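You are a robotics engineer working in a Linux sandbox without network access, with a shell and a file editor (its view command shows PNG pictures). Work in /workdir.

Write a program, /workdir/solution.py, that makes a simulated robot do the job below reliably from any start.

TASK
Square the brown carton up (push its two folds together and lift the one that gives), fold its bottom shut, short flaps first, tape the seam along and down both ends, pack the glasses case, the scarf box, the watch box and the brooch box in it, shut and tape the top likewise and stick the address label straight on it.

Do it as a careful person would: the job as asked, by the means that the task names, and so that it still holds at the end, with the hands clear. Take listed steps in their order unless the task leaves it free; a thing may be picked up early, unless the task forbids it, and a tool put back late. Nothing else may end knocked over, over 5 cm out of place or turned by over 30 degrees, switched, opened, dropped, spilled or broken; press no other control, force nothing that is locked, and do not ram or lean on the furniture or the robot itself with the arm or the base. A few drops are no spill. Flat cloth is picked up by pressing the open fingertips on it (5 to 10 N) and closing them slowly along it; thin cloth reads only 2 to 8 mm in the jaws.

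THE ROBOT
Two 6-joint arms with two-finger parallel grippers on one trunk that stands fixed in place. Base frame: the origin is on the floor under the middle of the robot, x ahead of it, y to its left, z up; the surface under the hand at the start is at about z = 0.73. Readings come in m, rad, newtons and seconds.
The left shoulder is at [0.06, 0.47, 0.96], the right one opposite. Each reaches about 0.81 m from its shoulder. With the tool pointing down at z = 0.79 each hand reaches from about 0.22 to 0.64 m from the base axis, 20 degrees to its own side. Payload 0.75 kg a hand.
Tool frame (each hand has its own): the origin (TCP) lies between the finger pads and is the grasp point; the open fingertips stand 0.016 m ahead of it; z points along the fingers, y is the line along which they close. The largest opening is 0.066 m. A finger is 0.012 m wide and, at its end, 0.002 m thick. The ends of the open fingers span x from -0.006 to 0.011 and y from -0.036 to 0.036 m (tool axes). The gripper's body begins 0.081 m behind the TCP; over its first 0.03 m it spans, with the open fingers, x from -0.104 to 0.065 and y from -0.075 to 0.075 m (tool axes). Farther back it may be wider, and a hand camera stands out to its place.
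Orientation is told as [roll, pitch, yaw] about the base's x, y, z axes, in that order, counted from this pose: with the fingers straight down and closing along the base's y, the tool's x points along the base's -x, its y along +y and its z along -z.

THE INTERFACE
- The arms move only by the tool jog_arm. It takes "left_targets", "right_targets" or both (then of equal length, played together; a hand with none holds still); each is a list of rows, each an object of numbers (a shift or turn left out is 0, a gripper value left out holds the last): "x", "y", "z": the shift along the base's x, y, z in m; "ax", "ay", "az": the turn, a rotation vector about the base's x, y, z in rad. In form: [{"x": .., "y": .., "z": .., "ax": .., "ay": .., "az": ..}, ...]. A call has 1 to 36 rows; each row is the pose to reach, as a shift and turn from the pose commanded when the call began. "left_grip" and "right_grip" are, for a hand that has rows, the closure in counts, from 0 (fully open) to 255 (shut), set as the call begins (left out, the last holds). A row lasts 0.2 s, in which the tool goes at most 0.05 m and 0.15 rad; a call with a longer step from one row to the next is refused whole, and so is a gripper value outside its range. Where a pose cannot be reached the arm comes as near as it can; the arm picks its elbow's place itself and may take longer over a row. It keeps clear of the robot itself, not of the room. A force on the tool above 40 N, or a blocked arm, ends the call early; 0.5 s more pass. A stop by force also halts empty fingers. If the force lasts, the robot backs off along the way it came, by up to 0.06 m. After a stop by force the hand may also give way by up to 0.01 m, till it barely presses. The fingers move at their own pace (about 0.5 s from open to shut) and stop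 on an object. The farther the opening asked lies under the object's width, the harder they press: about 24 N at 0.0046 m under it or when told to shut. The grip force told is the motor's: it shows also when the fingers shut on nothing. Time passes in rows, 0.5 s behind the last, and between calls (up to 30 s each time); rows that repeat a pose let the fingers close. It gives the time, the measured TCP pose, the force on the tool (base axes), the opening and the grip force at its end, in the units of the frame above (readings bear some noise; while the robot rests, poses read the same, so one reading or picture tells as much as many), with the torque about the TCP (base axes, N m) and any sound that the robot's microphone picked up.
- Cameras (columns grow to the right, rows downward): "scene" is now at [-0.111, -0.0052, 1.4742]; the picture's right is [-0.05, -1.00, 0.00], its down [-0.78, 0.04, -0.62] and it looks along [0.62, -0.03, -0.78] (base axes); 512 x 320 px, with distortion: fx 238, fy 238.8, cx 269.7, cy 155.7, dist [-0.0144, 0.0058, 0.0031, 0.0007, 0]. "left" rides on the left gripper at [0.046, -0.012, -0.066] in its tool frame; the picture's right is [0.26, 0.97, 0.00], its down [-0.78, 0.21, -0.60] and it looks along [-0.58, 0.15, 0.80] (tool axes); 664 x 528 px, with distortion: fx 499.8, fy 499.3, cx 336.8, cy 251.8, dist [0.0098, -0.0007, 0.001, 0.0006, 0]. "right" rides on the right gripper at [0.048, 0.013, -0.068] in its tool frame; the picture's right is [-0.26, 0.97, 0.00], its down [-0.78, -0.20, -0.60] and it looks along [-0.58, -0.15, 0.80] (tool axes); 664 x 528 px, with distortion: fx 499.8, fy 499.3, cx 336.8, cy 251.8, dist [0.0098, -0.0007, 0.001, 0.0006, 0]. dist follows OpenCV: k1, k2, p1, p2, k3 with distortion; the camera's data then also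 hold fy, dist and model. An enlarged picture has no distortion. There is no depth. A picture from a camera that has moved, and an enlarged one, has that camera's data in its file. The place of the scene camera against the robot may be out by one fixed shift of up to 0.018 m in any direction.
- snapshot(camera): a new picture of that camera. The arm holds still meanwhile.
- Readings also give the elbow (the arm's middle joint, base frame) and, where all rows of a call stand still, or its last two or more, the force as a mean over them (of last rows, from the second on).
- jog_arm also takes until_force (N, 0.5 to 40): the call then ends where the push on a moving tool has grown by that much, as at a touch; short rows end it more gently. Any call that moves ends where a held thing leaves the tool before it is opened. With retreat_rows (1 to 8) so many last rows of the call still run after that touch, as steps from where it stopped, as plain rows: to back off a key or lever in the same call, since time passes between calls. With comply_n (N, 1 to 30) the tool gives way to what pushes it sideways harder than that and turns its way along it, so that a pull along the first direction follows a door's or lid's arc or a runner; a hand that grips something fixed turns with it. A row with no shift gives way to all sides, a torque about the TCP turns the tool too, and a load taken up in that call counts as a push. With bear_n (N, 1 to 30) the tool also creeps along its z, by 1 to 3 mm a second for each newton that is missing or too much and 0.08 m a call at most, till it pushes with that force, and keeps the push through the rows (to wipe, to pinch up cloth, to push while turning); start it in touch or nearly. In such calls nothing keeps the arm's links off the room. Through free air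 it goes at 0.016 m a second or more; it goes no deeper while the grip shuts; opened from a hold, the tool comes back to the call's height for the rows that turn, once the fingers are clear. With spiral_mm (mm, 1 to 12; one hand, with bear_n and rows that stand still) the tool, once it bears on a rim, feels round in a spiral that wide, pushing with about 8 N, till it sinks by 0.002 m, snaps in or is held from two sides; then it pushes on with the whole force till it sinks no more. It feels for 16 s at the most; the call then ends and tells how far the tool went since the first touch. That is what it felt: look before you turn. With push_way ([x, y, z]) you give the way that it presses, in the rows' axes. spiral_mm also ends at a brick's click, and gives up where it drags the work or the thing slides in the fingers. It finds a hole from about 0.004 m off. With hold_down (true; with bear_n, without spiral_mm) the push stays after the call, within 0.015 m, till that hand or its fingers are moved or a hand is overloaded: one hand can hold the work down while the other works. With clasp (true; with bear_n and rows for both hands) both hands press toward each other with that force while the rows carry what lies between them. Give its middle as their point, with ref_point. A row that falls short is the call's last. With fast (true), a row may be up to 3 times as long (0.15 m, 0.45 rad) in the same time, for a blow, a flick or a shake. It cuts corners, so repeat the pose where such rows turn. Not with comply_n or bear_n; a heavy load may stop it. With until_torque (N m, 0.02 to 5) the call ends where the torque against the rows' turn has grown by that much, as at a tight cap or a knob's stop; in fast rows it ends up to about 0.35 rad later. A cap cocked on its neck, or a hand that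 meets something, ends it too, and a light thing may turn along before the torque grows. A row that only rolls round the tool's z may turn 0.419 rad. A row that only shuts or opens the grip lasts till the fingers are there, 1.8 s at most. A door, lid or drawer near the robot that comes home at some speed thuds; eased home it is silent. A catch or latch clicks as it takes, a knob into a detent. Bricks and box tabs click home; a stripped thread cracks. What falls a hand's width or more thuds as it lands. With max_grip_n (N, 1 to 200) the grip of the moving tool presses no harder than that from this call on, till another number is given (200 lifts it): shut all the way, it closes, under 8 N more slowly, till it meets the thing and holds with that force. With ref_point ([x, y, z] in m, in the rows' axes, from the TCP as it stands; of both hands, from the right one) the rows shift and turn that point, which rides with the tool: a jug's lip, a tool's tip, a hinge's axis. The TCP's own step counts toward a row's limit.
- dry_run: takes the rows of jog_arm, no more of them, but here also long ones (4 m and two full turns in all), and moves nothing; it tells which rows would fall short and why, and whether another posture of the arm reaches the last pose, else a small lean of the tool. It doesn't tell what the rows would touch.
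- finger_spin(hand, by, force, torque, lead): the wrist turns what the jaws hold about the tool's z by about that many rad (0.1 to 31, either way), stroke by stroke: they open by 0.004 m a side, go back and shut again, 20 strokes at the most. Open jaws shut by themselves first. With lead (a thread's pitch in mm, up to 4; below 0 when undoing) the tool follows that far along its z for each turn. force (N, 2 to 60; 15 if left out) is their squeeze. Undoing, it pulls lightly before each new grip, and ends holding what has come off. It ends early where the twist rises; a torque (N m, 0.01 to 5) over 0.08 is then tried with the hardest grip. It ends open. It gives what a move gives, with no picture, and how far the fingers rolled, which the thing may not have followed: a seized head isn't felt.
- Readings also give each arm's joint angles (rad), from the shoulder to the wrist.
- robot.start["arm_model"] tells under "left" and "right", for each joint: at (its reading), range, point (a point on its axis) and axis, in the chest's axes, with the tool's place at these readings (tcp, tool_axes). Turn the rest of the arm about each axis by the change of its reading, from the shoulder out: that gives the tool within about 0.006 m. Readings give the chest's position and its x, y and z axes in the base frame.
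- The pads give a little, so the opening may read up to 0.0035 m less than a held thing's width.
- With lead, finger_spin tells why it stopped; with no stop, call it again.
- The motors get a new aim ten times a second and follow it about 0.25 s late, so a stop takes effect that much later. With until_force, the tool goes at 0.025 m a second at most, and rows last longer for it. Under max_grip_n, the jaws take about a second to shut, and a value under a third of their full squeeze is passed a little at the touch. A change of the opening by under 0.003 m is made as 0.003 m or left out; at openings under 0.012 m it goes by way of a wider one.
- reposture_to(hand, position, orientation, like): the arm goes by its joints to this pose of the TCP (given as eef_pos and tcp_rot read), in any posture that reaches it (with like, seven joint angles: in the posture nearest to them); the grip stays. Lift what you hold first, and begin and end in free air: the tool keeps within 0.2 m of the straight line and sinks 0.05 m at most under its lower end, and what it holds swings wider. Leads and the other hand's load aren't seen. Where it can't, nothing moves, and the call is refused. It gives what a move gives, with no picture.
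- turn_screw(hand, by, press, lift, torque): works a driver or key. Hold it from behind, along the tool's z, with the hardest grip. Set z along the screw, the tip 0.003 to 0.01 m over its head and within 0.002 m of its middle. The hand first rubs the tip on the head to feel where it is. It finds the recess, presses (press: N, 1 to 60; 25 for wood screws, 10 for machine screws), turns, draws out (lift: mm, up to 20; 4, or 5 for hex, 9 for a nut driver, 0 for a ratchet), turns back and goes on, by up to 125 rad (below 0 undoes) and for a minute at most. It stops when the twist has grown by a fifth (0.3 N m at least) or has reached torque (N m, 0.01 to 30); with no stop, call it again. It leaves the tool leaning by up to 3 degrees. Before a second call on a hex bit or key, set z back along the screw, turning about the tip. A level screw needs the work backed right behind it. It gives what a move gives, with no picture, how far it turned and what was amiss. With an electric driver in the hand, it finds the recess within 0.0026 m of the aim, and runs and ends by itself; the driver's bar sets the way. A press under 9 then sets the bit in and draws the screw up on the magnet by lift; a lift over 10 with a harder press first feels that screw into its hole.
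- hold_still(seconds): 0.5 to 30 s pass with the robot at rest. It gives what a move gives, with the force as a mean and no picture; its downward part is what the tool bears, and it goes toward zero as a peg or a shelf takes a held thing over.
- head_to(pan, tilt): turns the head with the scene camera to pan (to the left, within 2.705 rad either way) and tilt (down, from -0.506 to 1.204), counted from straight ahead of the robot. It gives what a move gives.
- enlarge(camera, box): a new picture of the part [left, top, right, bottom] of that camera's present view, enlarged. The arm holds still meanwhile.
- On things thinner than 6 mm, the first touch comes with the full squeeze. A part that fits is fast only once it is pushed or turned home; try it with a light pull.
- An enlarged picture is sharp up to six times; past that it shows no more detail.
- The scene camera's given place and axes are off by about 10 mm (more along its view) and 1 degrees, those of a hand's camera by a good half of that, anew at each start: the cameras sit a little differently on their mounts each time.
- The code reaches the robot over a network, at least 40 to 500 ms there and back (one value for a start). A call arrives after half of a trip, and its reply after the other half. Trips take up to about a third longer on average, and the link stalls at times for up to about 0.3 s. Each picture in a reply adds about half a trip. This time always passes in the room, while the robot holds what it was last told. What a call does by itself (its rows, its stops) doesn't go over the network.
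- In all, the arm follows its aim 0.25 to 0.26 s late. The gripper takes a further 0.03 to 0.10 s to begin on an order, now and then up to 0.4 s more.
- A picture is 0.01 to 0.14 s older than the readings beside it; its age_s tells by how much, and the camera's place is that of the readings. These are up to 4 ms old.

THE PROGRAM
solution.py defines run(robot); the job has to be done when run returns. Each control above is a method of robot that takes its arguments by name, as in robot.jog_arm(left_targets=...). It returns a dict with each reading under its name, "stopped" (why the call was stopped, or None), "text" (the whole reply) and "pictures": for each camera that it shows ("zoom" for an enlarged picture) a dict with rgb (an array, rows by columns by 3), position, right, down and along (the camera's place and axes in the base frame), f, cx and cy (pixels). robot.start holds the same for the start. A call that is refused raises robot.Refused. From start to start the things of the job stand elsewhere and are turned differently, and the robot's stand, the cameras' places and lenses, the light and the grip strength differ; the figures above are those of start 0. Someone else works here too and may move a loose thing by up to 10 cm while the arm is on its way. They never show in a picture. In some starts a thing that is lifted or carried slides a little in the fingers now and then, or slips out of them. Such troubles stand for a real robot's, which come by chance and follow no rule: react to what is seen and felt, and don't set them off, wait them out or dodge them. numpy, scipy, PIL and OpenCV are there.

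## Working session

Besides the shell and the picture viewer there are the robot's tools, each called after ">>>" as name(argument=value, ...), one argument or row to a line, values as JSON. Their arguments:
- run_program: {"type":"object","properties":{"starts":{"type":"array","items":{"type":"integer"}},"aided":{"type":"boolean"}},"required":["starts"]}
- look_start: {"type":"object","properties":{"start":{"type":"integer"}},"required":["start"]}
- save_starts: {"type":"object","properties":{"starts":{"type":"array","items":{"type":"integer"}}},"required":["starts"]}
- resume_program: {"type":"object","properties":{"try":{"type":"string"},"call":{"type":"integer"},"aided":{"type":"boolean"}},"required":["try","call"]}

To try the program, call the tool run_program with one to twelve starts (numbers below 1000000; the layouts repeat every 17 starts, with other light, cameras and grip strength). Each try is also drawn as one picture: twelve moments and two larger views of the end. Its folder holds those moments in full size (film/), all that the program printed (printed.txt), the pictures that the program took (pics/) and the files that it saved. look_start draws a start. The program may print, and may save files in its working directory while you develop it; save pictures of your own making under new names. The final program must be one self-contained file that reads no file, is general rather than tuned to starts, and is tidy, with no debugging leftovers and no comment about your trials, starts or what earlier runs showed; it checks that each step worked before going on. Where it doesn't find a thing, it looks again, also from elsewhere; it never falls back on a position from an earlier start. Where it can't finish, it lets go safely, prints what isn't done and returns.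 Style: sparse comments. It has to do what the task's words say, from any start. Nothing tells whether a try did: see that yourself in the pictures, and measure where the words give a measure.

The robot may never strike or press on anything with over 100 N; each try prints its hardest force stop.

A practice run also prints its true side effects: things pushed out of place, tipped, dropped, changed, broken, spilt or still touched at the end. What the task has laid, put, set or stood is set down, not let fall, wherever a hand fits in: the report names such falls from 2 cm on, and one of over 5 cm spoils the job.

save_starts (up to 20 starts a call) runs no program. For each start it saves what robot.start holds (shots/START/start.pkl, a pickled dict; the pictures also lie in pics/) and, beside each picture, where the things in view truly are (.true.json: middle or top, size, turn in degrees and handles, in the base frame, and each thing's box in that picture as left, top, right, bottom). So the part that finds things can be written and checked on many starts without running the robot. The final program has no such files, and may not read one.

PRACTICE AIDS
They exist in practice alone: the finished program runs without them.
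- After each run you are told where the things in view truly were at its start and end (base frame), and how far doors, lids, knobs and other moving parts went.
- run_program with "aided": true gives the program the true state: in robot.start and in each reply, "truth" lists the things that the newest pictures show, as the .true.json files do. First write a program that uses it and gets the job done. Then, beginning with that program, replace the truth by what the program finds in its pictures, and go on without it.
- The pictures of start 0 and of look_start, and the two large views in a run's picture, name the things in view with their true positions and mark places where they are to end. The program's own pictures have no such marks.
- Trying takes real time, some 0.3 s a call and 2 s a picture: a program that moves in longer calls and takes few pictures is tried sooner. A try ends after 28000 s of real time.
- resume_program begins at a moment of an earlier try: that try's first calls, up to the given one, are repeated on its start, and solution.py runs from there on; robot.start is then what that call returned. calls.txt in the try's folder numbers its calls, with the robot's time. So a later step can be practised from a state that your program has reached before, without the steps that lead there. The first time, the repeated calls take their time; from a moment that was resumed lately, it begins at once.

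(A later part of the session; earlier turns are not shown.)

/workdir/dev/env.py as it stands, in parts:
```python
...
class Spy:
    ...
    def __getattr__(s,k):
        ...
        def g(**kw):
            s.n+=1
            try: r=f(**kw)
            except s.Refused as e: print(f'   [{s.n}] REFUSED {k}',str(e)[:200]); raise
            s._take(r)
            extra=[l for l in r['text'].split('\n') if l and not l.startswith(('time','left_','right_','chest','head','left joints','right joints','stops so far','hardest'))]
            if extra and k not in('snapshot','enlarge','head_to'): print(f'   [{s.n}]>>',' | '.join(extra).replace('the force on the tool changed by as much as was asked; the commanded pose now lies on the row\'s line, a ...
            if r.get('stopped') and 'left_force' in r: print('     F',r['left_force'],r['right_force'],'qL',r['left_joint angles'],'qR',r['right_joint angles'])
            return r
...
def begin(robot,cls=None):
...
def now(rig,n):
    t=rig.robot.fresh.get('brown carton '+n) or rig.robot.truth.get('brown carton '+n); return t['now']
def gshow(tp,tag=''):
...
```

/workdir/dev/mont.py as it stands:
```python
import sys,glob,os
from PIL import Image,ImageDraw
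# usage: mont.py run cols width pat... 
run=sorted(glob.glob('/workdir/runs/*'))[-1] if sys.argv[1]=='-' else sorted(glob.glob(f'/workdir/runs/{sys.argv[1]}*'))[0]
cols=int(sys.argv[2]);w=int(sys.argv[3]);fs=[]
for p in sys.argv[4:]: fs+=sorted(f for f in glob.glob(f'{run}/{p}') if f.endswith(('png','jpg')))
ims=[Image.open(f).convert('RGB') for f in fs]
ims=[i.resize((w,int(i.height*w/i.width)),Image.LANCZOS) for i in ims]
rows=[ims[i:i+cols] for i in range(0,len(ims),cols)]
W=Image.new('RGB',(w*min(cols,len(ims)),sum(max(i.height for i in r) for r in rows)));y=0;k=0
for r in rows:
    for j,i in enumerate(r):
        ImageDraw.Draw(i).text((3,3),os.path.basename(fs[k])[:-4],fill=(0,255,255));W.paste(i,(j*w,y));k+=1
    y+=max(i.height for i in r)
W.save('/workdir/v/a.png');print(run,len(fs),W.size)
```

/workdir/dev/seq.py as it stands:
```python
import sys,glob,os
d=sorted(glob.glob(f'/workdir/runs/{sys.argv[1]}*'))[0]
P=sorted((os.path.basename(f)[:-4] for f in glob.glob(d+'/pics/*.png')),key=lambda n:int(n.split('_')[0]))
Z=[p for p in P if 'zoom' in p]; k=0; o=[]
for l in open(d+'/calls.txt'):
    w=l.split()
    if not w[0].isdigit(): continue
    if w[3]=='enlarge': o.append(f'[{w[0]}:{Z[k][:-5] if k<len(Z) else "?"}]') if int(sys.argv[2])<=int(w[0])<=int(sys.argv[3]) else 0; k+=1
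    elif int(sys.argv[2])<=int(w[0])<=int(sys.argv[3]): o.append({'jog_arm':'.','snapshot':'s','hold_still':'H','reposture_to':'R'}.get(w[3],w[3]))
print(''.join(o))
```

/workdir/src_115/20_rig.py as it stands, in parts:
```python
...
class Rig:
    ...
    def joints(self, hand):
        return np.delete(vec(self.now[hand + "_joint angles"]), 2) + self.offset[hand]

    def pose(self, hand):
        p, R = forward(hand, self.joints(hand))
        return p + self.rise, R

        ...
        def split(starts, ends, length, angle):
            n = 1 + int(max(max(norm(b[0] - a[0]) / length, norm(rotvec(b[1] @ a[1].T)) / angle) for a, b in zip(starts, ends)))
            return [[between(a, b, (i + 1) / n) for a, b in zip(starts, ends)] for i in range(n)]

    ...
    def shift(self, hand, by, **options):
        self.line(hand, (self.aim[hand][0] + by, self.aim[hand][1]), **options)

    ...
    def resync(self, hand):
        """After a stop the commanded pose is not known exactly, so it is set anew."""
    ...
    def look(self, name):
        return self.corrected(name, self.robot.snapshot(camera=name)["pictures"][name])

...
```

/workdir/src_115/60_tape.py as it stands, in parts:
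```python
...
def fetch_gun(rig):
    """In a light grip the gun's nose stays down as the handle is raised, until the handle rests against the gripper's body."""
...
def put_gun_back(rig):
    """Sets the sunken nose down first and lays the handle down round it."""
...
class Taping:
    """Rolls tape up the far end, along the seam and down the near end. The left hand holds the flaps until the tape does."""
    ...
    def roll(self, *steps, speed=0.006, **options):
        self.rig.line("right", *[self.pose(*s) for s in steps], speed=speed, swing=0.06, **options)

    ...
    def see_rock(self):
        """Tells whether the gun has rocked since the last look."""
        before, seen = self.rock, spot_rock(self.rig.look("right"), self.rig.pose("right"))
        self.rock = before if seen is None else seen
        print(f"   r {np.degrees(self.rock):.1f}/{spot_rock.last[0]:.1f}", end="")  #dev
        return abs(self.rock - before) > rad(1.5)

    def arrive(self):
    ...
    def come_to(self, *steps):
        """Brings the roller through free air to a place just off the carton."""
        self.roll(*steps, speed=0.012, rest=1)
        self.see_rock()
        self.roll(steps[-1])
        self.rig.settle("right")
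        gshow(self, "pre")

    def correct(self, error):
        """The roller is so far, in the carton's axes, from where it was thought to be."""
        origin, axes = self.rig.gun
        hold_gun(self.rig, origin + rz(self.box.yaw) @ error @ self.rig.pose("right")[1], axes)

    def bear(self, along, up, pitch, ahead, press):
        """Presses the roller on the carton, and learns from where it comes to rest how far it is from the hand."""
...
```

View /workdir/v/a.png

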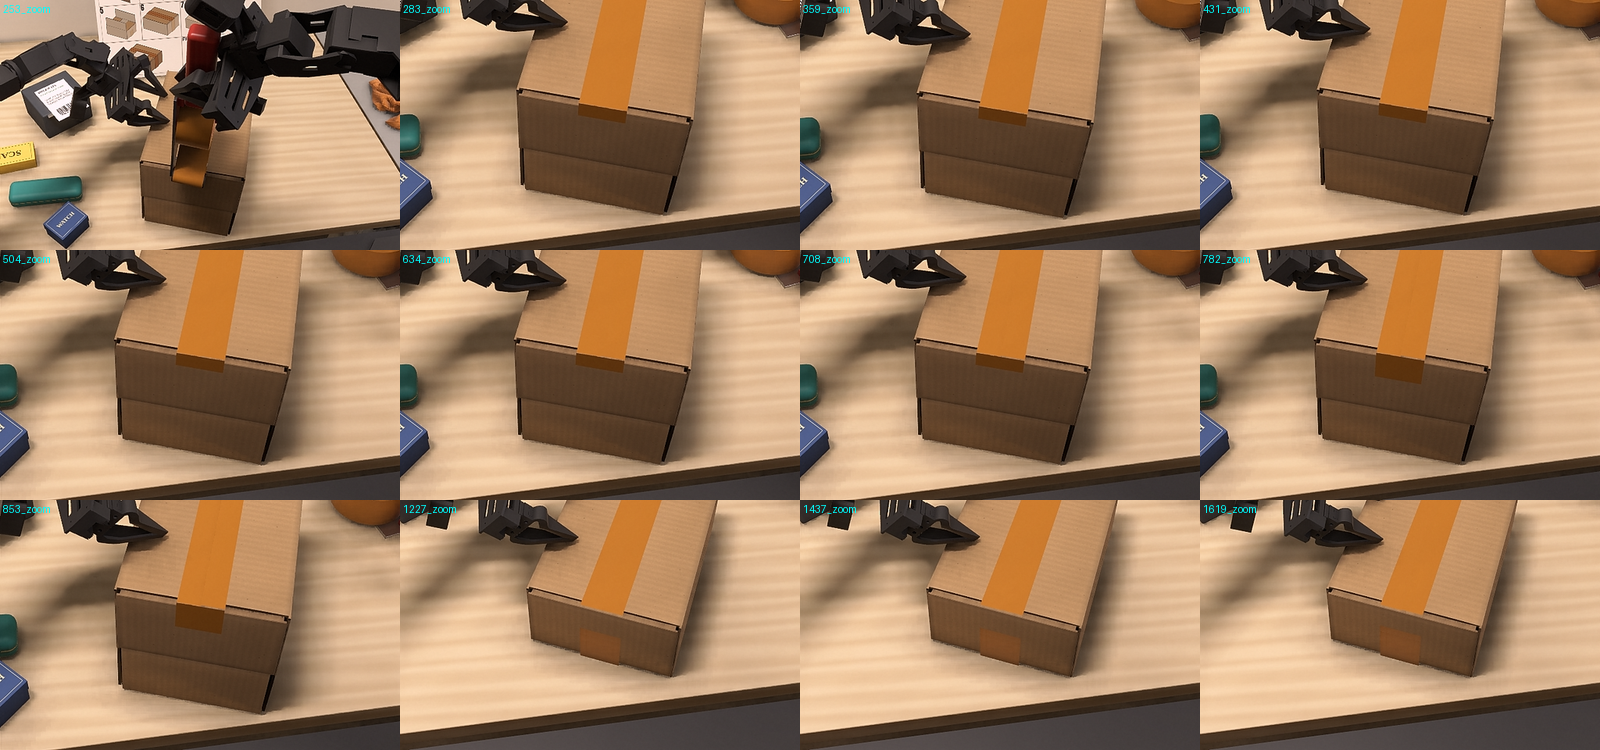

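>>> run_program(
  starts=[55,50,59],
  aided=true,
)

```text
start 55: the program ran to its end; ended at 913 s after 535 calls; force stops 0; side effects: none; picture: runs/117_start55/film.png
truly, at the start (base frame, m): brown carton middle [0.379, -0.094, 0.732], turned -95.0 degrees; glasses case middle [0.4, 0.134, 0.748], turned -91.0 degrees; brown carton inside top [0.335, -0.09, 0.818], turned -95.0 degrees; scarf box middle [0.497, 0.223, 0.745], turned 97.0 degrees; watch box middle [0.313, 0.092, 0.75], turned -47.0 degrees; brooch box middle [0.367, 0.29, 0.744], turned 105.0 degrees; address label middle [0.609, 0.095, 0.805], turned -60.0 degrees; brown carton left wall middle [0.382, -0.059, 0.739], turned to 2.0 degrees (shut 90.0, open 0.0); brown carton left bottom flap middle [0.293, -0.051, 0.739], turned to 0.0 degrees (shut 90.0, open 0.0); brown carton front bottom flap middle [0.286, -0.085, 0.732], turned to 0.0 degrees (shut 90.0, open 0.0); brown carton left top flap middle [0.472, -0.068, 0.739], turned to 0.0 degrees (shut 90.0, open 0.0); brown carton front top flap middle [0.472, -0.103, 0.732], turned to 0.0 degrees (shut 90.0, open 0.0); brown carton back wall middle [0.363, -0.264, 0.742], turned to 178.0 degrees (shut 90.0, open 0.0); brown carton back bottom flap middle [0.269, -0.255, 0.742], turned to 0.0 degrees (shut 90.0, open 0.0); brown carton back top flap middle [0.456, -0.272, 0.742], turned to 0.0 degrees (shut 90.0, open 0.0); phone bridge middle [0.517, 0.345, 0.747], turned -90.0 degrees
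truly, at the end (base frame, m): brown carton middle [0.377, -0.252, 0.866], turned -22.0 degrees; glasses case middle [0.4, 0.134, 0.748], turned -91.0 degrees; brown carton inside top [0.41, -0.172, 0.911], turned -22.0 degrees; scarf box middle [0.497, 0.223, 0.745], turned 97.0 degrees; watch box middle [0.313, 0.092, 0.75], turned -47.0 degrees; brooch box middle [0.367, 0.29, 0.744], turned 105.0 degrees; address label middle [0.609, 0.095, 0.805], turned -60.0 degrees; battery pack middle [0.342, 0.54, 0.753], turned -86.0 degrees; side rail middle [0.517, 0.512, 0.747], turned -90.0 degrees; light bar middle [0.517, 0.461, 0.752], turned 0.0 degrees; side rail middle [0.517, 0.562, 0.747], turned -90.0 degrees; purple turntable middle [0.332, 0.705, 0.739], turned -90.0 degrees; light bar middle [0.517, 0.409, 0.752], turned 0.0 degrees; bar rest middle [0.517, 0.45, 0.736], turned -90.0 degrees; phone bridge middle [0.517, 0.345, 0.747], turned -90.0 degrees; orange t-shirt middle [0.54, -0.759, 0.76], its own corners (two of the hem, then the upper outer ends) [[0.553, -0.793, 0.737], [0.557, -0.766, 0.731], [0.625, -0.701, 0.731], [0.439, -0.787, 0.731]], the middle of its top edge [0.522, -0.715, 0.732], 21% lying open
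truly, parts that move: brown carton left wall turns from 90 (shut) to 0 (open) degrees: 2 at the start, 2 to 135 on the way, 88.5 at the end; brown carton left bottom flap turns from 90 (shut) to 0 (open) degrees: 0 at the start, 0 to 146.3 on the way, 90.1 at the end; brown carton front bottom flap turns from 90 (shut) to 0 (open) degrees: 0 at the start, -1.1 to 90.3 on the way, 89.6 at the end; brown carton left top flap turns from 90 (shut) to 0 (open) degrees: 0 at the start, 0 to 0 on the way, 0 at the end; brown carton front top flap turns from 90 (shut) to 0 (open) degrees: 0 at the start, 0 to 4.3 on the way, 1.8 at the end; brown carton back wall turns from 90 (shut) to 0 (open) degrees: 178 at the start, 45 to 178 on the way, 91.5 at the end; brown carton back bottom flap turns from 90 (shut) to 0 (open) degrees: 0 at the start, -1.5 to 90.3 on the way, 90.3 at the end; brown carton back top flap turns from 90 (shut) to 0 (open) degrees: 0 at the start, -2.6 to 0.5 on the way, -0.3 at the end
MARK 5:shut_and_tape_the_bottom cpu 29 call 535 t=913.0

start 50: the program ran to its end; ended at 1027 s after 753 calls; force stops 0; side effects: none; picture: runs/117_start50/film.png
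truly, at the start (base frame, m): brown carton middle [0.487, -0.145, 0.732], turned -90.0 degrees; glasses case middle [0.426, 0.251, 0.748], turned -81.0 degrees; brown carton inside top [0.442, -0.145, 0.818], turned -90.0 degrees; scarf box middle [0.557, 0.106, 0.745], turned 91.0 degrees; watch box middle [0.367, 0.055, 0.75], turned -88.0 degrees; brooch box middle [0.339, 0.245, 0.744], turned 41.0 degrees; address label middle [0.65, 0.115, 0.805], turned -90.0 degrees; brown carton left bottom flap middle [0.397, -0.11, 0.739], turned to 0.0 degrees (shut 90.0, open 0.0); brown carton front bottom flap middle [0.393, -0.145, 0.732], turned to 0.0 degrees (shut 90.0, open 0.0); brown carton back bottom flap middle [0.393, -0.315, 0.742], turned to 0.0 degrees (shut 90.0, open 0.0); brown carton left wall middle [0.487, -0.11, 0.739], turned to 2.0 degrees (shut 90.0, open 0.0); brown carton back wall middle [0.487, -0.315, 0.742], turned to 178.0 degrees (shut 90.0, open 0.0); brown carton left top flap middle [0.577, -0.11, 0.739], turned to 0.0 degrees (shut 90.0, open 0.0); brown carton front top flap middle [0.581, -0.145, 0.732], turned to 0.0 degrees (shut 90.0, open 0.0); phone bridge middle [0.567, 0.295, 0.747], turned -90.0 degrees; brown carton back top flap middle [0.581, -0.315, 0.742], turned to 0.0 degrees (shut 90.0, open 0.0)
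truly, at the end (base frame, m): brown carton middle [0.379, -0.25, 0.866], turned -21.0 degrees; glasses case middle [0.426, 0.251, 0.748], turned -81.0 degrees; brown carton inside top [0.41, -0.169, 0.911], turned -21.0 degrees; scarf box middle [0.557, 0.106, 0.745], turned 91.0 degrees; watch box middle [0.367, 0.055, 0.75], turned -88.0 degrees; brooch box middle [0.339, 0.245, 0.744], turned 41.0 degrees; address label middle [0.65, 0.115, 0.805], turned -90.0 degrees; battery pack middle [0.392, 0.49, 0.753], turned -86.0 degrees; purple turntable middle [0.382, 0.655, 0.739], turned -90.0 degrees; red tape gun middle [0.507, -0.567, 0.759], turned 11.0 degrees; side rail middle [0.567, 0.512, 0.747], turned -90.0 degrees; side rail middle [0.567, 0.462, 0.747], turned -90.0 degrees; light bar middle [0.567, 0.411, 0.752], turned 0.0 degrees; bar rest middle [0.567, 0.4, 0.736], turned -90.0 degrees; light bar middle [0.567, 0.359, 0.752], turned 0.0 degrees; orange t-shirt middle [0.59, -0.809, 0.76], its own corners (two of the hem, then the upper outer ends) [[0.603, -0.843, 0.737], [0.607, -0.816, 0.731], [0.675, -0.751, 0.731], [0.489, -0.837, 0.731]], the middle of its top edge [0.572, -0.765, 0.732], 21% lying open
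truly, parts that move: brown carton left bottom flap turns from 90 (shut) to 0 (open) degrees: 0 at the start, 0 to 148.1 on the way, 90.2 at the end; brown carton front bottom flap turns from 90 (shut) to 0 (open) degrees: 0 at the start, -0.9 to 90.3 on the way, 90.2 at the end; brown carton back bottom flap turns from 90 (shut) to 0 (open) degrees: 0 at the start, 0 to 90.3 on the way, 90.3 at the end; brown carton left wall turns from 90 (shut) to 0 (open) degrees: 2 at the start, 2 to 135 on the way, 88 at the end; brown carton back wall turns from 90 (shut) to 0 (open) degrees: 178 at the start, 45 to 178 on the way, 92 at the end; brown carton left top flap turns from 90 (shut) to 0 (open) degrees: 0 at the start, 0 to 0 on the way, -0 at the end; brown carton front top flap turns from 90 (shut) to 0 (open) degrees: 0 at the start, 0 to 3.6 on the way, 1.7 at the end; brown carton back top flap turns from 90 (shut) to 0 (open) degrees: 0 at the start, -2.4 to 1.4 on the way, -0.2 at the end
MARK 5:shut_and_tape_the_bottom cpu 75 call 753 t=1027.1

start 59: the program ran to its end; ended at 553 s after 372 calls; force stops 0; side effects: none; picture: runs/117_start59/film.png
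truly, at the start (base frame, m): brown carton middle [0.487, -0.145, 0.732], turned -90.0 degrees; glasses case middle [0.451, 0.083, 0.748], turned 80.0 degrees; brown carton inside top [0.442, -0.145, 0.818], turned -90.0 degrees; scarf box middle [0.565, 0.132, 0.745], turned 87.0 degrees; watch box middle [0.367, 0.055, 0.75], turned -88.0 degrees; brooch box middle [0.34, 0.246, 0.744], turned -116.0 degrees; address label middle [0.65, 0.115, 0.805], turned -90.0 degrees; brown carton left bottom flap middle [0.397, -0.11, 0.739], turned to 0.0 degrees (shut 90.0, open 0.0); brown carton front bottom flap middle [0.393, -0.145, 0.732], turned to 0.0 degrees (shut 90.0, open 0.0); brown carton back bottom flap middle [0.393, -0.315, 0.742], turned to 0.0 degrees (shut 90.0, open 0.0); brown carton left wall middle [0.487, -0.11, 0.739], turned to 2.0 degrees (shut 90.0, open 0.0); brown carton back wall middle [0.487, -0.315, 0.742], turned to 178.0 degrees (shut 90.0, open 0.0); brown carton left top flap middle [0.577, -0.11, 0.739], turned to 0.0 degrees (shut 90.0, open 0.0); brown carton front top flap middle [0.581, -0.145, 0.732], turned to 0.0 degrees (shut 90.0, open 0.0); phone bridge middle [0.567, 0.295, 0.747], turned -90.0 degrees; brown carton back top flap middle [0.581, -0.315, 0.742], turned to 0.0 degrees (shut 90.0, open 0.0)
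truly, at the end (base frame, m): brown carton middle [0.383, -0.257, 0.866], turned -23.0 degrees; glasses case middle [0.45, 0.085, 0.748], turned 79.0 degrees; brown carton inside top [0.416, -0.177, 0.911], turned -23.0 degrees; scarf box middle [0.565, 0.132, 0.745], turned 87.0 degrees; watch box middle [0.367, 0.055, 0.75], turned -88.0 degrees; brooch box middle [0.34, 0.246, 0.744], turned -116.0 degrees; address label middle [0.65, 0.115, 0.805], turned -90.0 degrees; battery pack middle [0.392, 0.49, 0.753], turned -86.0 degrees; purple turntable middle [0.382, 0.655, 0.739], turned -90.0 degrees; red tape gun middle [0.507, -0.566, 0.759], turned 10.0 degrees; side rail middle [0.567, 0.512, 0.747], turned -90.0 degrees; side rail middle [0.567, 0.462, 0.747], turned -90.0 degrees; light bar middle [0.567, 0.411, 0.752], turned 0.0 degrees; bar rest middle [0.567, 0.4, 0.736], turned -90.0 degrees; light bar middle [0.567, 0.359, 0.752], turned 0.0 degrees; phone bridge middle [0.567, 0.295, 0.747], turned -90.0 degrees
truly, parts that move: brown carton left bottom flap turns from 90 (shut) to 0 (open) degrees: 0 at the start, 0 to 148 on the way, 90.1 at the end; brown carton front bottom flap turns from 90 (shut) to 0 (open) degrees: 0 at the start, -1.5 to 90.3 on the way, 90 at the end; brown carton back bottom flap turns from 90 (shut) to 0 (open) degrees: 0 at the start, -1.5 to 90.3 on the way, 90.3 at the end; brown carton left wall turns from 90 (shut) to 0 (open) degrees: 2 at the start, 2 to 135 on the way, 88 at the end; brown carton back wall turns from 90 (shut) to 0 (open) degrees: 178 at the start, 45 to 178 on the way, 92 at the end; brown carton left top flap turns from 90 (shut) to 0 (open) degrees: 0 at the start, 0 to 0 on the way, -0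 at the end; brown carton front top flap turns from 90 (shut) to 0 (open) degrees: 0 at the start, 0 to 3.9 on the way, 0.8 at the end; brown carton back top flap turns from 90 (shut) to 0 (open) degrees: 0 at the start, -3.1 to 0.9 on the way, 0.1 at the end
MARK 5:shut_and_tape_the_bottom cpu 15 call 372 t=552.6
```

```bash
cd /workdir && sed -n '/^def gshow/,$p' dev/env.py | cut -c1-260 | head -30; sed -n '/MARK 4/,$p' runs/117_start55/log.txt | grep -v "^  *\[.*>> heard" | cut -c1-250 | head -70
```

```text
def gshow(tp,tag=''):
    rig,box=tp.rig,tp.box
    rig.zoom(box.at(0,0,0.03),2.0)
    g=rig.robot.fresh.get('red tape gun')
    o,G=rig.gun; p,R=rig.pose('right'); B=np.c_[box.along,box.across,Z]; t=''
    if g:
        d=vec(g['centre'])-g['handles'][0]; M=R@slipped(rig.gun,rock=tp.rock)[1]
        def res(x):
            A=M@turn(x); return np.r_[(A@vec(.0934,.017,0)-d)/.0004,(deg(np.arccos(A[2,2]))-g['tilt'])/.3,wrap(bearing(A[:,0])-rad(g['yaw']))*norm(A[:2,0])/.003,x[0]/.2]
        x=least_squares(res,np.zeros(3)).x; A=M@turn(x)
        ro=vec(g['handles'][0])+A@vec(.234,-.032,0); c,C=cframe(rig)
        al=C[:,0]*np.sign(C[:,0]@box.along); up=C[:,2]*np.sign(C[2,2]); T=np.c_[al,np.cross(up,al),up]
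        t=f"TRUE {((T.T@(ro-c)-Z*.0505)*1000).round()} err {deg(x).round()} axis {deg(T.T@A[:,2])[::2].round()} box {(c[:2]*1000).round()}"
        if getattr(rig,'handcam',0):
            v=rig.look('right'); rig.hc=getattr(rig,'hc',[])+[(tag,v.rgb,R.T@A,R.T@(ro-p))]; pickle.dump(rig.hc,open('hc.pkl','wb'))
    print(f"   {tag} w{rig.width('right')*1000:.1f} n {(tp.where()*1000).round()} rock {deg(tp.rock):.1f} {t}".replace(". "," ").replace(".]","]"))
def true_feeder(rig):
    l=rig.robot.truth['address label']; a=rad(l['yaw']); f=vec(l['centre'])+heading(a+np.pi/2)*0.026
    return [block(f,a,.06,.059,.805),block(l['centre'],a,.038,.057,.806)]
def ishow(rig):
    for n in SIZES:
        t=rig.robot.fresh.get(n)
        if t: print('   ',n[:5],t['centre'],t['yaw'],t['tilt'],end=';')
    print()
def lshow(rig,tag,cam='left'):
    p,R=rig.pose(cam); rig.zoom(p+R[:,2]*0.05,5); l=rig.robot.fresh.get('address label')
    print(tag,'tip',p+R[:,2]*.016,'w',rig.width('left'),l and (l['centre'],l['yaw'],l['tilt'],l['foot_top_z']))

_search=Rig.search
def _s(rig,what,spot,point,times,free=()):
MARK 4:turn_it_for_taping cpu 1 call 128 t=261.7
   crease 0 1.5   crease 15 2.5   crease 30 4.3   crease 44 5.7   crease 44 5.4folded: c=[ 0.411 -0.176  0.866] long=[-0.92  0.4  -0.  ] up=[ 0.  0. -1.] wall 88 B 90 90 90 90 T ? -0 4 -3
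   tips [[ 52.   7.]
 [-32.   2.]]
held: c=[ 0.411 -0.175  0.866] long=[-0.92  0.39  0.  ] up=[-0. -0. -1.] wall 88 B 90 90 90 90 T 0 ? 4 -2
   gap 0.97
MARK gun call 165 t=326.4
   r 2.1/3.7   hold -0.2 -0.6 match 0.97 0.53   arrived w19.3 n [125   7  86] rock 2.1 TRUE [117   8  90] err [ 2 -0 -2] axis [-0 -0] box [ 411 -175]
   r 2.5/3.6   pre w19.3 n [156   1 -59] rock 2.5 TRUE [148   8 -52] err [ 4 -0 -2] axis [-2  0] box [ 411 -175]
   r 7.0/3.8   give 10.0   r 7.7/3.8   give 2.0   r 8.3/3.8   give 0.9   hold -0.4 0.1 match 0.91 0.67    w20.4 n [136  -0 -58] rock 8.3 TRUE [139   1 -53] err [-1 -1 -3] axis [6 1] box [ 410 -175]
   r 8.7/3.8   give -0.4   [187]>> heard: rip
   up w20.4 n [137  -1  -8] rock 8.7 TRUE [138  -1  -3] err [-0 -1 -3] axis [4 1] box [ 410 -175]
   r 4.2/3.8   pre w19.0 n [104   1  35] rock 4.2 TRUE [105  -0  41] err [ 0 -1 -3] axis [1 1] box [ 410 -175]
   r 3.5/3.8   give -5.0   r 3.5/3.8   give -1.7   hold 0.2 0.0 match 0.90 0.57    w19.0 n [103   0  16] rock 3.5 TRUE [102  -5  16] err [ 2 -2 -4] axis [-0  2] box [ 410 -175]
   r 2.8/3.7   give 1.2   hold 0.4 0.1 match 0.89 0.51    w19.0 n [77 -2 16] rock 2.8 TRUE [80 -6 15] err [ 2 -1 -3] axis [-0  1] box [ 410 -175]
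   r 2.2/3.7   give -1.2   righted w18.9 n [72 -3 16] rock 2.2 TRUE [77 -6 15] err [ 1 -1 -2] axis [1 2] box [ 410 -175]
   r 2.4/3.8   give 1.2   hold 0.3 0.1 match 0.90 0.34    w18.9 n [35 -2 16] rock 2.4 TRUE [38 -8 15] err [ 1 -1 -3] axis [2 2] box [ 410 -176]
   r 2.3/3.7   give -0.4   righted w18.9 n [30 -0 16] rock 2.3 TRUE [33 -4 15] err [ 3 -1 -2] axis [-1  1] box [ 410 -176]
   r 2.4/3.8   give -0.4   hold -2.0 0.1 match 0.95 0.34    w18.9 n [-16 -13  17] rock 2.4 TRUE [-12 -14  15] err [ 0  1 -3] axis [2 2] box [ 411 -174]
   r 2.4/3.8   give 0.3   righted w18.9 n [-20   0  16] rock 2.4 TRUE [-17   0  15] err [ 3  0 -3] axis [-1 -1] box [ 411 -173]
   r 3.1/3.8   give 0.6   hold -0.0 0.1 match 0.97 0.29    w18.9 n [-67  -3  16] rock 3.1 TRUE [-66  -7  15] err [ 3 -0 -3] axis [-1  0] box [ 411 -173]
   r 2.4/3.8   give 0.4   righted w18.9 n [-77   3  16] rock 2.4 TRUE [-77  -1  14] err [ 2 -0 -4] axis [-1  0] box [ 411 -173]
   hold 1.0 0.2 match 0.96 0.20    w18.9 n [-152    7   15] rock 2.4 TRUE [-153    0   13] err [ 3 -1 -4] axis [-1 -1] box [ 411 -173]
MARK off call 258 t=447.2
   r -1.3/3.6   pre w18.9 n [-156    0   -9] rock -1.3 TRUE [-155   -2   -4] err [ 5 -0 -3] axis [-1  4] box [ 411 -173]
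   r -1.5/3.6   give -3.5   [266]>> heard: rip
   r -1.4/3.6   give -0.8   wall w19.0 n [-136    2   -9] rock -1.4 TRUE [-137   -3   -6] err [ 6 -1 -4] axis [-2  3] box [ 411 -173]
   r 2.7/3.6   give -5.0   r 3.3/3.7   give -5.0   r 3.3/3.6   give -0.2   wall w18.8 n [-136    1  -34] rock 3.3 TRUE [-140  -26  -45] err [16 -9 -8] axis [-14  -3] box [ 411 -173]
   r 3.1/3.6   give -1.0   wall w18.9 n [-136    1  -57] rock 3.1 TRUE [-140  -25  -69] err [16 -9 -8] axis [-14  -3] box [ 411 -173]
   cells [0.25 0.22 0.17]
   cells [1. 1. 1. 1. 1. 1. 1. 1. 1. 1.]
   cells [0.97 0.06 0.06]
MARK gun call 310 t=539.1
   r 2.5/3.6   hold -0.5 -0.7 match 0.97 0.53   arrived w19.2 n [129   6  93] rock 2.5 TRUE [122  10  97] err [ 1 -0 -2] axis [ 0 -0] box [ 411 -173]
   r 2.4/3.8   pre w19.2 n [-90   4  33] rock 2.4 TRUE [-96   0  37] err [ 3 -0 -2] axis [-1 -1] box [ 411 -173]
   r 2.3/3.7   give -5.0   r 3.0/3.7   give -0.3   hold -0.7 0.0 match 0.95 0.26    w19.2 n [-91  -2  16] rock 3.0 TRUE [-100  -10   16] err [-0 -1 -4] axis [2 2] box [ 411 -173]
   r 2.8/3.8   give 0.3   righted w19.0 n [-91   3  16] rock 2.8 TRUE [-100   -4   16] err [ 2 -1 -3] axis [-1  1] box [ 411 -173]
   hold 2.0 0.1 match 0.91 0.20    w19.0 n [-152   11   15] rock 2.8 TRUE [-164    1   14] err [ 1 -1 -4] axis [ 0 -1] box [ 411 -173]
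MARK off call 338 t=582.7
   r -1.7/3.6   pre w19.0 n [-158    6  -10] rock -1.7 TRUE [-158   -2  -13] err [ 4 -1 -2] axis [-0  5] box [ 411 -173]
   r -1.9/3.6   give -5.0   r -1.7/3.7   give -1.5   wall w19.3 n [-136    4   -8] rock -1.7 TRUE [-135   -4  -13] err [ 6 -2 -3] axis [-2  4] box [ 411 -173]
   r 2.2/3.5   give -5.0   r 3.1/3.6   give -5.0   r 3.1/3.6   give -2.2   r 3.2/3.6   give -0.5   wall w19.0 n [-136    4  -35] rock 3.2 TRUE [-140  -27  -57] err [ 16 -10  -8] axis [-14  -2] box [ 412 -173]
   r 2.9/3.6   give -0.5   wall w19.2 n [-136    4  -58] rock 2.9 TRUE [-139  -27  -79] err [ 16 -10  -7] axis [-15  -3] box [ 412 -173]
   cells [1. 1. 1. 1. 1. 1. 1. 1. 1. 1.]
   cells [0.93 0.83 0.05]
MARK gun call 390 t=671.0
   r 2.6/3.8   hold -0.8 0.1 match 0.96 0.54   arrived w19.0 n [129  -3  93] rock 2.6 TRUE [122  -2  97] err [ 1 -0 -2] axis [-0 -0] box [ 412 -173]
   r 2.4/3.8   pre w19.0 n [-90  -3  35] rock 2.4 TRUE [-94  -7  38] err [ 2 -0 -2] axis [-1 -1] box [ 412 -173]
   r 2.6/3.7   give -4.7   r 3.1/3.8   give 0.4   hold -1.4 0.2 match 0.92 0.22    w19.0 n [-91 -13  16] rock 3.1 TRUE [-100  -16   16] err [ 2 -0 -4] axis [-1  1] box [ 412 -172]
   r 2.1/3.7   give -0.2   righted w19.0 n [-95  -6  16] rock 2.1 TRUE [-103   -5   15] err [ 3  1 -3] axis [-1 -1] box [ 411 -173]
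   hold 0.9 -0.0 match 0.96 0.21    w19.0 n [-151   -1   15] rock 2.1 TRUE [-157   -6   16] err [ 3 -1 -3] axis [-1 -1] box [ 411 -173]
MARK off call 418 t=714.4
   r -1.3/3.7   pre w19.0 n [-158   -5  -10] rock -1.3 TRUE [-158   -7  -16] err [ 5  0 -3] axis [-1  4] box [ 411 -173]
   r -1.6/3.7   give -5.0   r -1.6/3.6   give -1.9   wall w19.0 n [-136   -6   -9] rock -1.6 TRUE [-137   -7  -18] err [ 6  0 -4] axis [-1  3] box [ 411 -173]
   r 2.4/3.5   give -5.0   r 3.2/3.6   give -5.0   r 3.1/3.6   give -2.4   r 2.9/3.5   give -0.7   wall w19.0 n [-136   -7  -35] rock 2.9 TRUE [-140  -32  -57] err [16 -9 -8] axis [-14  -3] box [ 412 -173]
   r 3.0/3.6   give -0.2   wall w19.0 n [-136   -5  -58] rock 3.0 TRUE [-138  -29  -80] err [16 -8 -7] axis [-14  -4] box [ 412 -173]
   cells [1. 1. 1. 1. 1. 1. 1. 1. 1. 1.]
   cells [0.95 0.83 0.07]
MARK gun call 467 t=799.4
   r 2.4/3.7   hold -0.4 -1.1 match 0.96 0.53   arrived w19.2 n [126  11  90] rock 2.4 TRUE [118  11  93] err [-0 -0 -2] axis [ 1 -0] box [ 412 -173]
   r 2.2/3.8   pre w19.2 n [-91   9  34] rock 2.2 TRUE [-94   3  38] err [ 2 -0 -2] axis [-0 -0] box [ 412 -173]
   r 2.5/3.8   give -4.6   r 3.0/3.7   give -0.2   hold -0.7 0.1 match 0.96 0.27    w19.2 n [-88   2  16] rock 3.0 TRUE [-96  -3  16] err [ 3 -1 -3] axis [-2  1] box [ 412 -173]
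   r 2.4/3.7   give -0.8   righted w19.2 n [-94   7  16] rock 2.4 TRUE [-104    2   15] err [ 3 -1 -4] axis [-1  1] box [ 411 -174]
   hold 2.3 0.1 match 0.90 0.19    w19.2 n [-152   17   14] rock 2.4 TRUE [-164    8   13] err [ 4 -1 -4] axis [-3 -2] box [ 412 -173]
MARK off call 497 t=845.3
   r -1.6/3.7   pre w19.2 n [-157    9  -10] rock -1.6 TRUE [-158    1  -15] err [ 5 -1 -3] axis [-1  5] box [ 412 -173]
   r -1.9/3.7   give -5.0   [505]>> heard: rip
   r -1.7/3.6   give -1.5   wall w19.5 n [-136    9   -8] rock -1.7 TRUE [-136   -1  -14] err [ 7 -2 -3] axis [-2  3] box [ 412 -173]
   r 1.9/3.5   give -5.0   r 2.5/3.6   give -5.0   r 2.4/3.6   give -2.4   r 2.1/3.6   give 0.2   wall w19.5 n [-136    8  -36] rock 2.1 TRUE [-139  -25  -56] err [ 17 -11  -7] axis [-15  -3] box [ 412 -173]
   r 1.6/3.5   give -1.3   wall w19.7 n [-136    8  -59] rock 1.6 TRUE [-139  -25  -79] err [ 17 -11  -7] axis [-15  -3] box [ 412 -173]
```

```bash
cd /workdir && cat > dev/tab3.py <<'E'
import re,sys,glob
num=lambda s:[int(float(x)) for x in s.split()]
for f in sorted(sum([glob.glob(f'/workdir/runs/{r}*/log.txt') for r in sys.argv[1:]],[])):
    t=open(f).read()
    for seg in t.split('MARK off')[1:]:
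        seg=seg.split('MARK')[0]; o=[]
        for m in re.finditer(r'(pre|wall) w([\d.]+) n \[([^\]]*)\] rock (\S+) (?:TRUE \[([^\]]*)\] err \[([^\]]*)\] axis \[([^\]]*)\])?',seg):
            if m[5]: T,E,A=num(m[5]),num(m[6]),num(m[7]); o.append(f'{m[1][0]} r{float(m[4]):+.0f} y{T[1]:+3d} z{T[2]:+3d} d{E[1]:+3d} a{A[0]:+3d},{A[1]:+d}')
        c=re.findall(r'cells \[([^\]]*)\]',seg)
        print(f.split('/')[3][4:],m[2],' | '.join(o),''.join('#' if float(x)>.1 else '.' for x in c[-1].split()) if c else '')
E
python dev/tab3.py 113 117_start59 117_start55; grep -h "grip_force" runs/117_start55/printed.txt | head -2
```

```text
start36 18.7 p r+2 y +1 z-18 d +0 a -1,+4 | w r-1 y +0 z -5 d +0 a -2,+3 | w r-1 y +0 z-27 d +0 a -1,+3 | w r-1 y +0 z-51 d +0 a -2,+3 ###
start36 19.0 p r+0 y +8 z -8 d +2 a -1,+5 | w r-1 y +9 z -7 d +2 a -2,+3 | w r-1 y +9 z-32 d +1 a -3,+3 | w r-1 y+10 z-57 d +1 a -2,+3 ###
start37 20.9 p r+2 y -3 z +0 d -1 a -1,+9 | w r-2 y -9 z +1 d -2 a -5,+5 | w r-3 y -8 z-23 d -3 a -5,+4 | w r-3 y -8 z-46 d -3 a -5,+4 ###
start37 19.0 p r+4 y +0 z -7 d +0 a -2,+7 | w r-1 y +0 z -4 d -1 a -5,+5 | w r-1 y +0 z-27 d -1 a -5,+5 | w r-1 y +0 z-50 d -1 a -5,+5 ###
start38 19.4 p r-0 y -1 z-13 d +0 a -1,+5 | w r-2 y -3 z-14 d +0 a -2,+4 | w r-2 y -2 z-35 d -1 a -2,+3 | w r-2 y -2 z-59 d -1 a -2,+3 ###
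start38 19.1 p r+4 y -2 z -9 d +0 a -1,+8 | w r-1 y -2 z-11 d -1 a -4,+5 | w r-1 y -1 z-33 d -1 a -5,+4 | w r-1 y -2 z-57 d -1 a -5,+4 ###
start39 21.7 p r-0 y +2 z -7 d -1 a -2,+6 | w r-4 y -5 z -7 d -3 a -5,+3 | w r-5 y -6 z-32 d -3 a -6,+2 | w r-4 y -6 z-54 d -3 a -6,+2 ###
start39 19.1 p r+2 y -2 z -5 d -1 a +0,+8 | w r-2 y +0 z -6 d -1 a -3,+4 | w r-2 y +1 z-28 d -1 a -3,+4 | w r-2 y +0 z-53 d -1 a -3,+4 ###
start40 19.2 p r-1 y +0 z -4 d +0 a -1,+4 | w r-1 y +0 z -5 d +0 a -1,+3 | w r-1 y +1 z-26 d +0 a -1,+3 | w r-1 y -2 z-51 d +0 a -2,+3 #..
start40 18.9 p r+0 y +1 z-13 d +1 a +1,+4 | w r-0 y -2 z-11 d +0 a +0,+4 | w r-0 y -1 z-36 d +0 a -1,+3 | w r-0 y -1 z-58 d +0 a -1,+3 ##.
start40 19.0 p r-0 y -3 z-17 d -1 a -1,+4 | w r+0 y -4 z-15 d -2 a -2,+3 | w r-0 y -3 z-41 d -1 a -2,+3 | w r-0 y -3 z-66 d -2 a -2,+3 ###
start40 18.9 p r+2 y +0 z -8 d +0 a -2,+6 | w r-1 y +1 z -7 d -1 a -4,+3 | w r+0 y -2 z-32 d -2 a -5,+3 | w r+0 y -2 z-56 d -2 a -7,+2 ###
start41 21.8 p r+0 y +0 z -9 d -1 a -3,+3 | w r-5 y +0 z -7 d -1 a -3,+1 | w r-5 y +1 z-30 d -1 a -3,+1 | w r-5 y +1 z-53 d -1 a -3,+1 ###
start41 21.8 p r+1 y +0 z -8 d -1 a -3,+6 | w r-5 y +0 z -5 d -2 a -7,+1 | w r-5 y +1 z-28 d -2 a -7,+1 | w r-5 y +1 z-52 d -2 a -8,+0 ###
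start41 19.1 p r+0 y -9 z -9 d -3 a -4,+7 | w r-2 y -7 z-10 d -3 a -6,+4 | w r-2 y -6 z-31 d -3 a -6,+4 | w r-2 y -7 z-59 d -3 a -6,+4 ###
start41 19.1 p r-1 y -9 z-11 d -2 a -4,+6 | w r-2 y-10 z -9 d -3 a -5,+5 | w r-2 y-10 z-31 d -2 a -5,+5 | w r-2 y-10 z-55 d -3 a -5,+5 ###
start42 18.6 p r+4 y -4 z-10 d -1 a -1,+7 | w r+0 y-11 z -9 d -3 a -5,+5 | w r+0 y-11 z-32 d -3 a -5,+5 | w r+0 y-10 z-56 d -3 a -5,+5 ###
start42 18.6 p r+5 y +1 z -5 d +0 a -1,+6 | w r-0 y +2 z -3 d +0 a -3,+4 | w r-0 y +0 z-26 d +0 a -4,+4 | w r-0 y +0 z-52 d +0 a -3,+4 ###
start43 19.0 p r+5 y -6 z-10 d -2 a -3,+8 | w r+0 y-13 z-11 d -4 a -7,+5 | w r+0 y-12 z-36 d -4 a -7,+4 | w r+0 y-12 z-59 d -4 a -7,+5 ###
start43 18.2 p r+7 y-15 z -7 d -3 a -3,+8 | w r-0 y-12 z -3 d -3 a -5,+5 | w r-0 y -8 z-26 d -3 a -5,+4 | w r-0 y -7 z-49 d -3 a -5,+4 ###
start45 18.9 p r+1 y +2 z -8 d +0 a -3,+6 | w r-1 y +4 z -5 d +0 a -5,+3 | w r-1 y +4 z-28 d +0 a -5,+3 | w r-2 y +4 z-52 d +0 a -5,+3 ###
start45 18.9 p r+2 y -2 z -6 d +0 a -2,+7 | w r-2 y -1 z -2 d -1 a -4,+4 | w r-2 y +0 z-27 d +0 a -4,+4 | w r-2 y +1 z-50 d +0 a -3,+4 ###
start46 18.5 p r-1 y +0 z -8 d +0 a -1,+4 | w r-1 y -2 z -5 d +0 a -2,+4 | w r-1 y +0 z-27 d +0 a -2,+3 | w r-1 y -1 z-52 d +0 a -2,+3 ###
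start47 18.7 p r+1 y -2 z-12 d +0 a -2,+5 | w r-1 y -2 z-11 d +0 a -3,+3 | w r-1 y -1 z-35 d +0 a -3,+3 | w r-1 y -1 z-56 d +0 a -3,+3 ###
start47 19.1 p r+2 y +3 z -8 d +1 a -1,+5 | w r-1 y +7 z -4 d +2 a -2,+2 | w r-1 y +7 z-27 d +2 a -2,+2 | w r-1 y +5 z-52 d +1 a -2,+2 ###
start55 18.9 p r-1 y -2 z -4 d +0 a -1,+4 | w r-1 y -3 z -6 d -1 a -2,+3 | w r+3 y-26 z-45 d -9 a-14,-3 | w r+3 y-25 z-69 d -9 a-14,-3 #..
start55 19.2 p r-2 y -2 z-13 d -1 a +0,+5 | w r-2 y -4 z-13 d -2 a -2,+4 | w r+3 y-27 z-57 d-10 a-14,-2 | w r+3 y-27 z-79 d-10 a-15,-3 ##.
start55 19.0 p r-1 y -7 z-16 d +0 a -1,+4 | w r-2 y -7 z-18 d +0 a -1,+3 | w r+3 y-32 z-57 d -9 a-14,-3 | w r+3 y-29 z-80 d -8 a-14,-4 ##.
start55 19.7 p r-2 y +1 z-15 d -1 a -1,+5 | w r-2 y -1 z-14 d -2 a -2,+3 | w r+2 y-25 z-56 d-11 a-15,-3 | w r+2 y-25 z-79 d-11 a-15,-3 ##.
start59 18.9 p r+2 y -5 z -7 d -1 a +0,+6 | w r-1 y -3 z -5 d -1 a -1,+3 | w r-1 y -3 z-29 d -1 a -1,+3 | w r-1 y -3 z-53 d -1 a -1,+3 ##.
start59 19.0 p r+3 y -5 z-20 d -1 a +1,+6 | w r-1 y -1 z-15 d -1 a -1,+3 | w r-0 y -2 z-37 d -1 a -1,+3 | w r-1 y -2 z-64 d -1 a -1,+3 ###
```

```bash
cd /workdir && python dev/seq.py 117_start55 255 285; sed -n '258,280p' runs/117_start55/calls.txt | tr '\n' ';'
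```

```text
[255:294][256:295][257:296]H.s..[263:302].s.s[268:307].s..s.s[276:316].s[279:319]......
258 447.2 s hold_still;259 452.1 s jog_arm;260 452.3 s snapshot;261 453.8 s jog_arm;262 454.9 s jog_arm;263 455.4 s enlarge;264 457.5 s jog_arm;265 457.8 s snapshot;266 459.3 s jog_arm;267 459.6 s snapshot;268 460.2 s enlarge;269 462.4 s jog_arm;270 462.7 s snapshot;271 465.0 s jog_arm;272 466.6 s jog_arm;273 466.9 s snapshot;274 468.3 s jog_arm;275 468.6 s snapshot;276 469.3 s enlarge;277 471.4 s jog_arm;278 471.7 s snapshot;279 472.2 s enlarge;280 477.1 s jog_arm;
```

```bash
cd /workdir && ls runs/117_start55/pics | grep -E "^(30[2-9]|31[0-9])_.*png" | tr '\n' ' '; python dev/mont.py 117_start55 3 520 pics/302_zoom.png pics/307_zoom.png pics/316_zoom.png pics/306_right.png pics/309_right.png pics/315_right.png
```

```text
302_zoom.png 304_right.png 306_right.png 307_zoom.png 309_right.png 313_right.png 315_right.png 316_zoom.png 318_right.png 319_zoom.png /workdir/runs/117_start55 6 (1560, 738)
```

View /workdir/v/a.png

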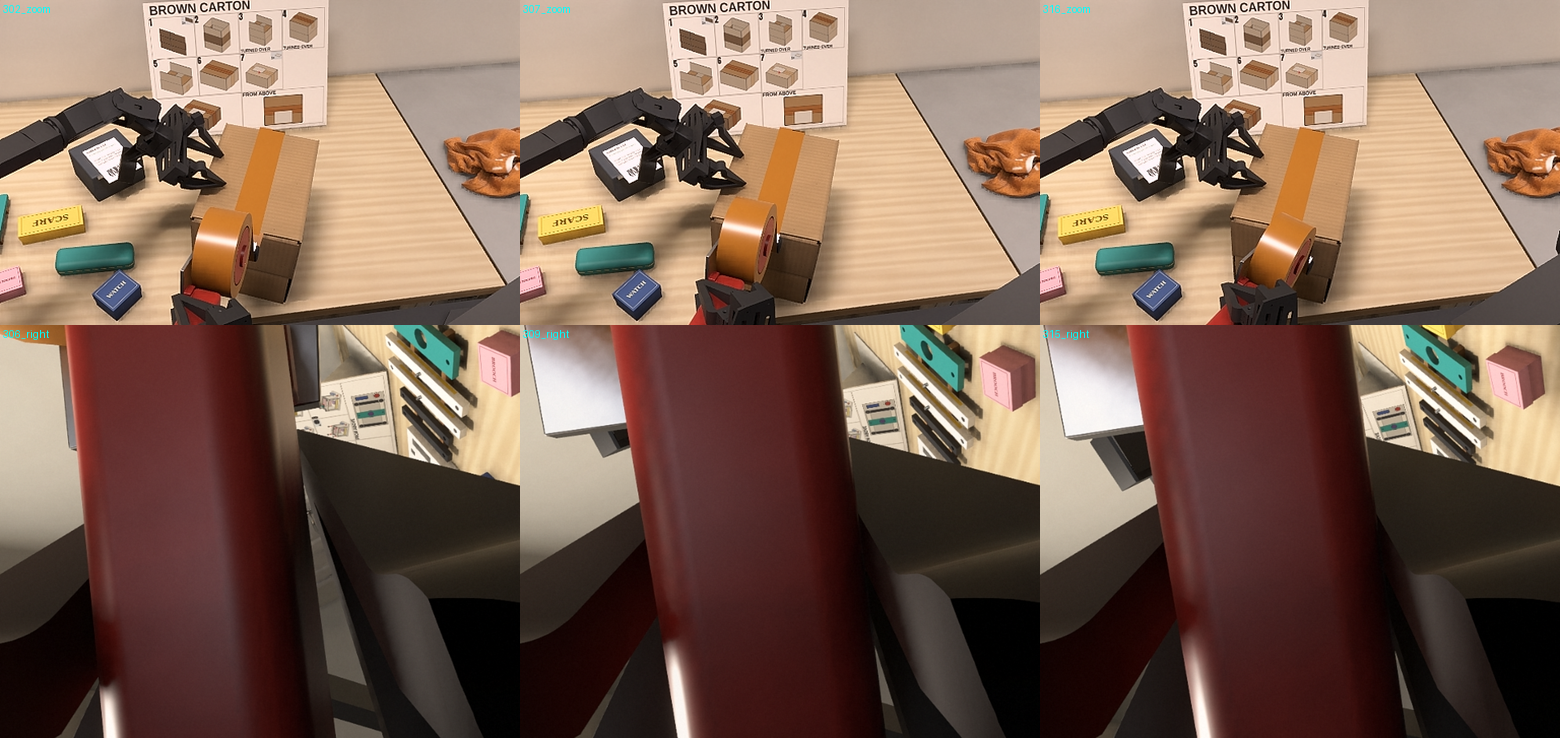

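```bash
cd /workdir && cat > dev/step.py <<'E'
from env import *
import env
def wall(tp,pitch=20,lean=.15,push=3.1,depths=(0.01,0.018,0.026,0.034,DEPTH)):
    rig=tp.rig; print('VARIANT',pitch,lean,push,'grip',rig.now['right_grip_force'])
    tp.lean=lean
    tp.come_to((-END - 0.022, 0.012, pitch), (-END - 0.022, -0.01, pitch))
    tp.correct(X * 0.005)
    for depth in depths:
        tp.bear(-END, -depth, pitch, push, 0)
        gshow(tp, "wall"); print('      q',rig.joints('right'),'F',vec(rig.now['right_force']),'lag',((rig.aim['right'][0]-rig.pose('right')[0])@rz(tp.box.yaw)*1000).round())
    tp.roll((-END - 0.015, -DEPTH + 0.005, pitch), (-END - 0.03, 0.02, pitch), (-END - 0.035, 0.06, 45), speed=0.012)
def again(tp):
    rig=tp.rig; put_gun_back(rig); fetch_gun(rig); tp.rock=tp.lean=0; tp.arrive()
    tp.come_to((0.05, 0.06), (-0.09, 0.06), (-END-0.016,0.05),(-END-0.016,0.014)); tp.look()
def run(robot):
    rig=begin(robot); rig.verbose=0
    tp=Taping(rig,False); tp.aside=.002; tp.see_rock()
    for k,v in enumerate([{},dict(push=2.2),dict(lean=0.0),dict(lean=.3),dict(pitch=12)]):
        if k: again(tp)
        try: wall(tp,**v)
        except Failed as e: print('failed',e); rig.resync('right'); rig.shift('right',Z*.08-X*.02)
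E
cat dev/log.sh
```

```text
#!/bin/bash
# log.sh RUNPREFIX [width]
for d in /workdir/runs/$1*; do echo "== $d"; cut -c1-${2:-220} $(find $d -name log.txt | head -1); done
```

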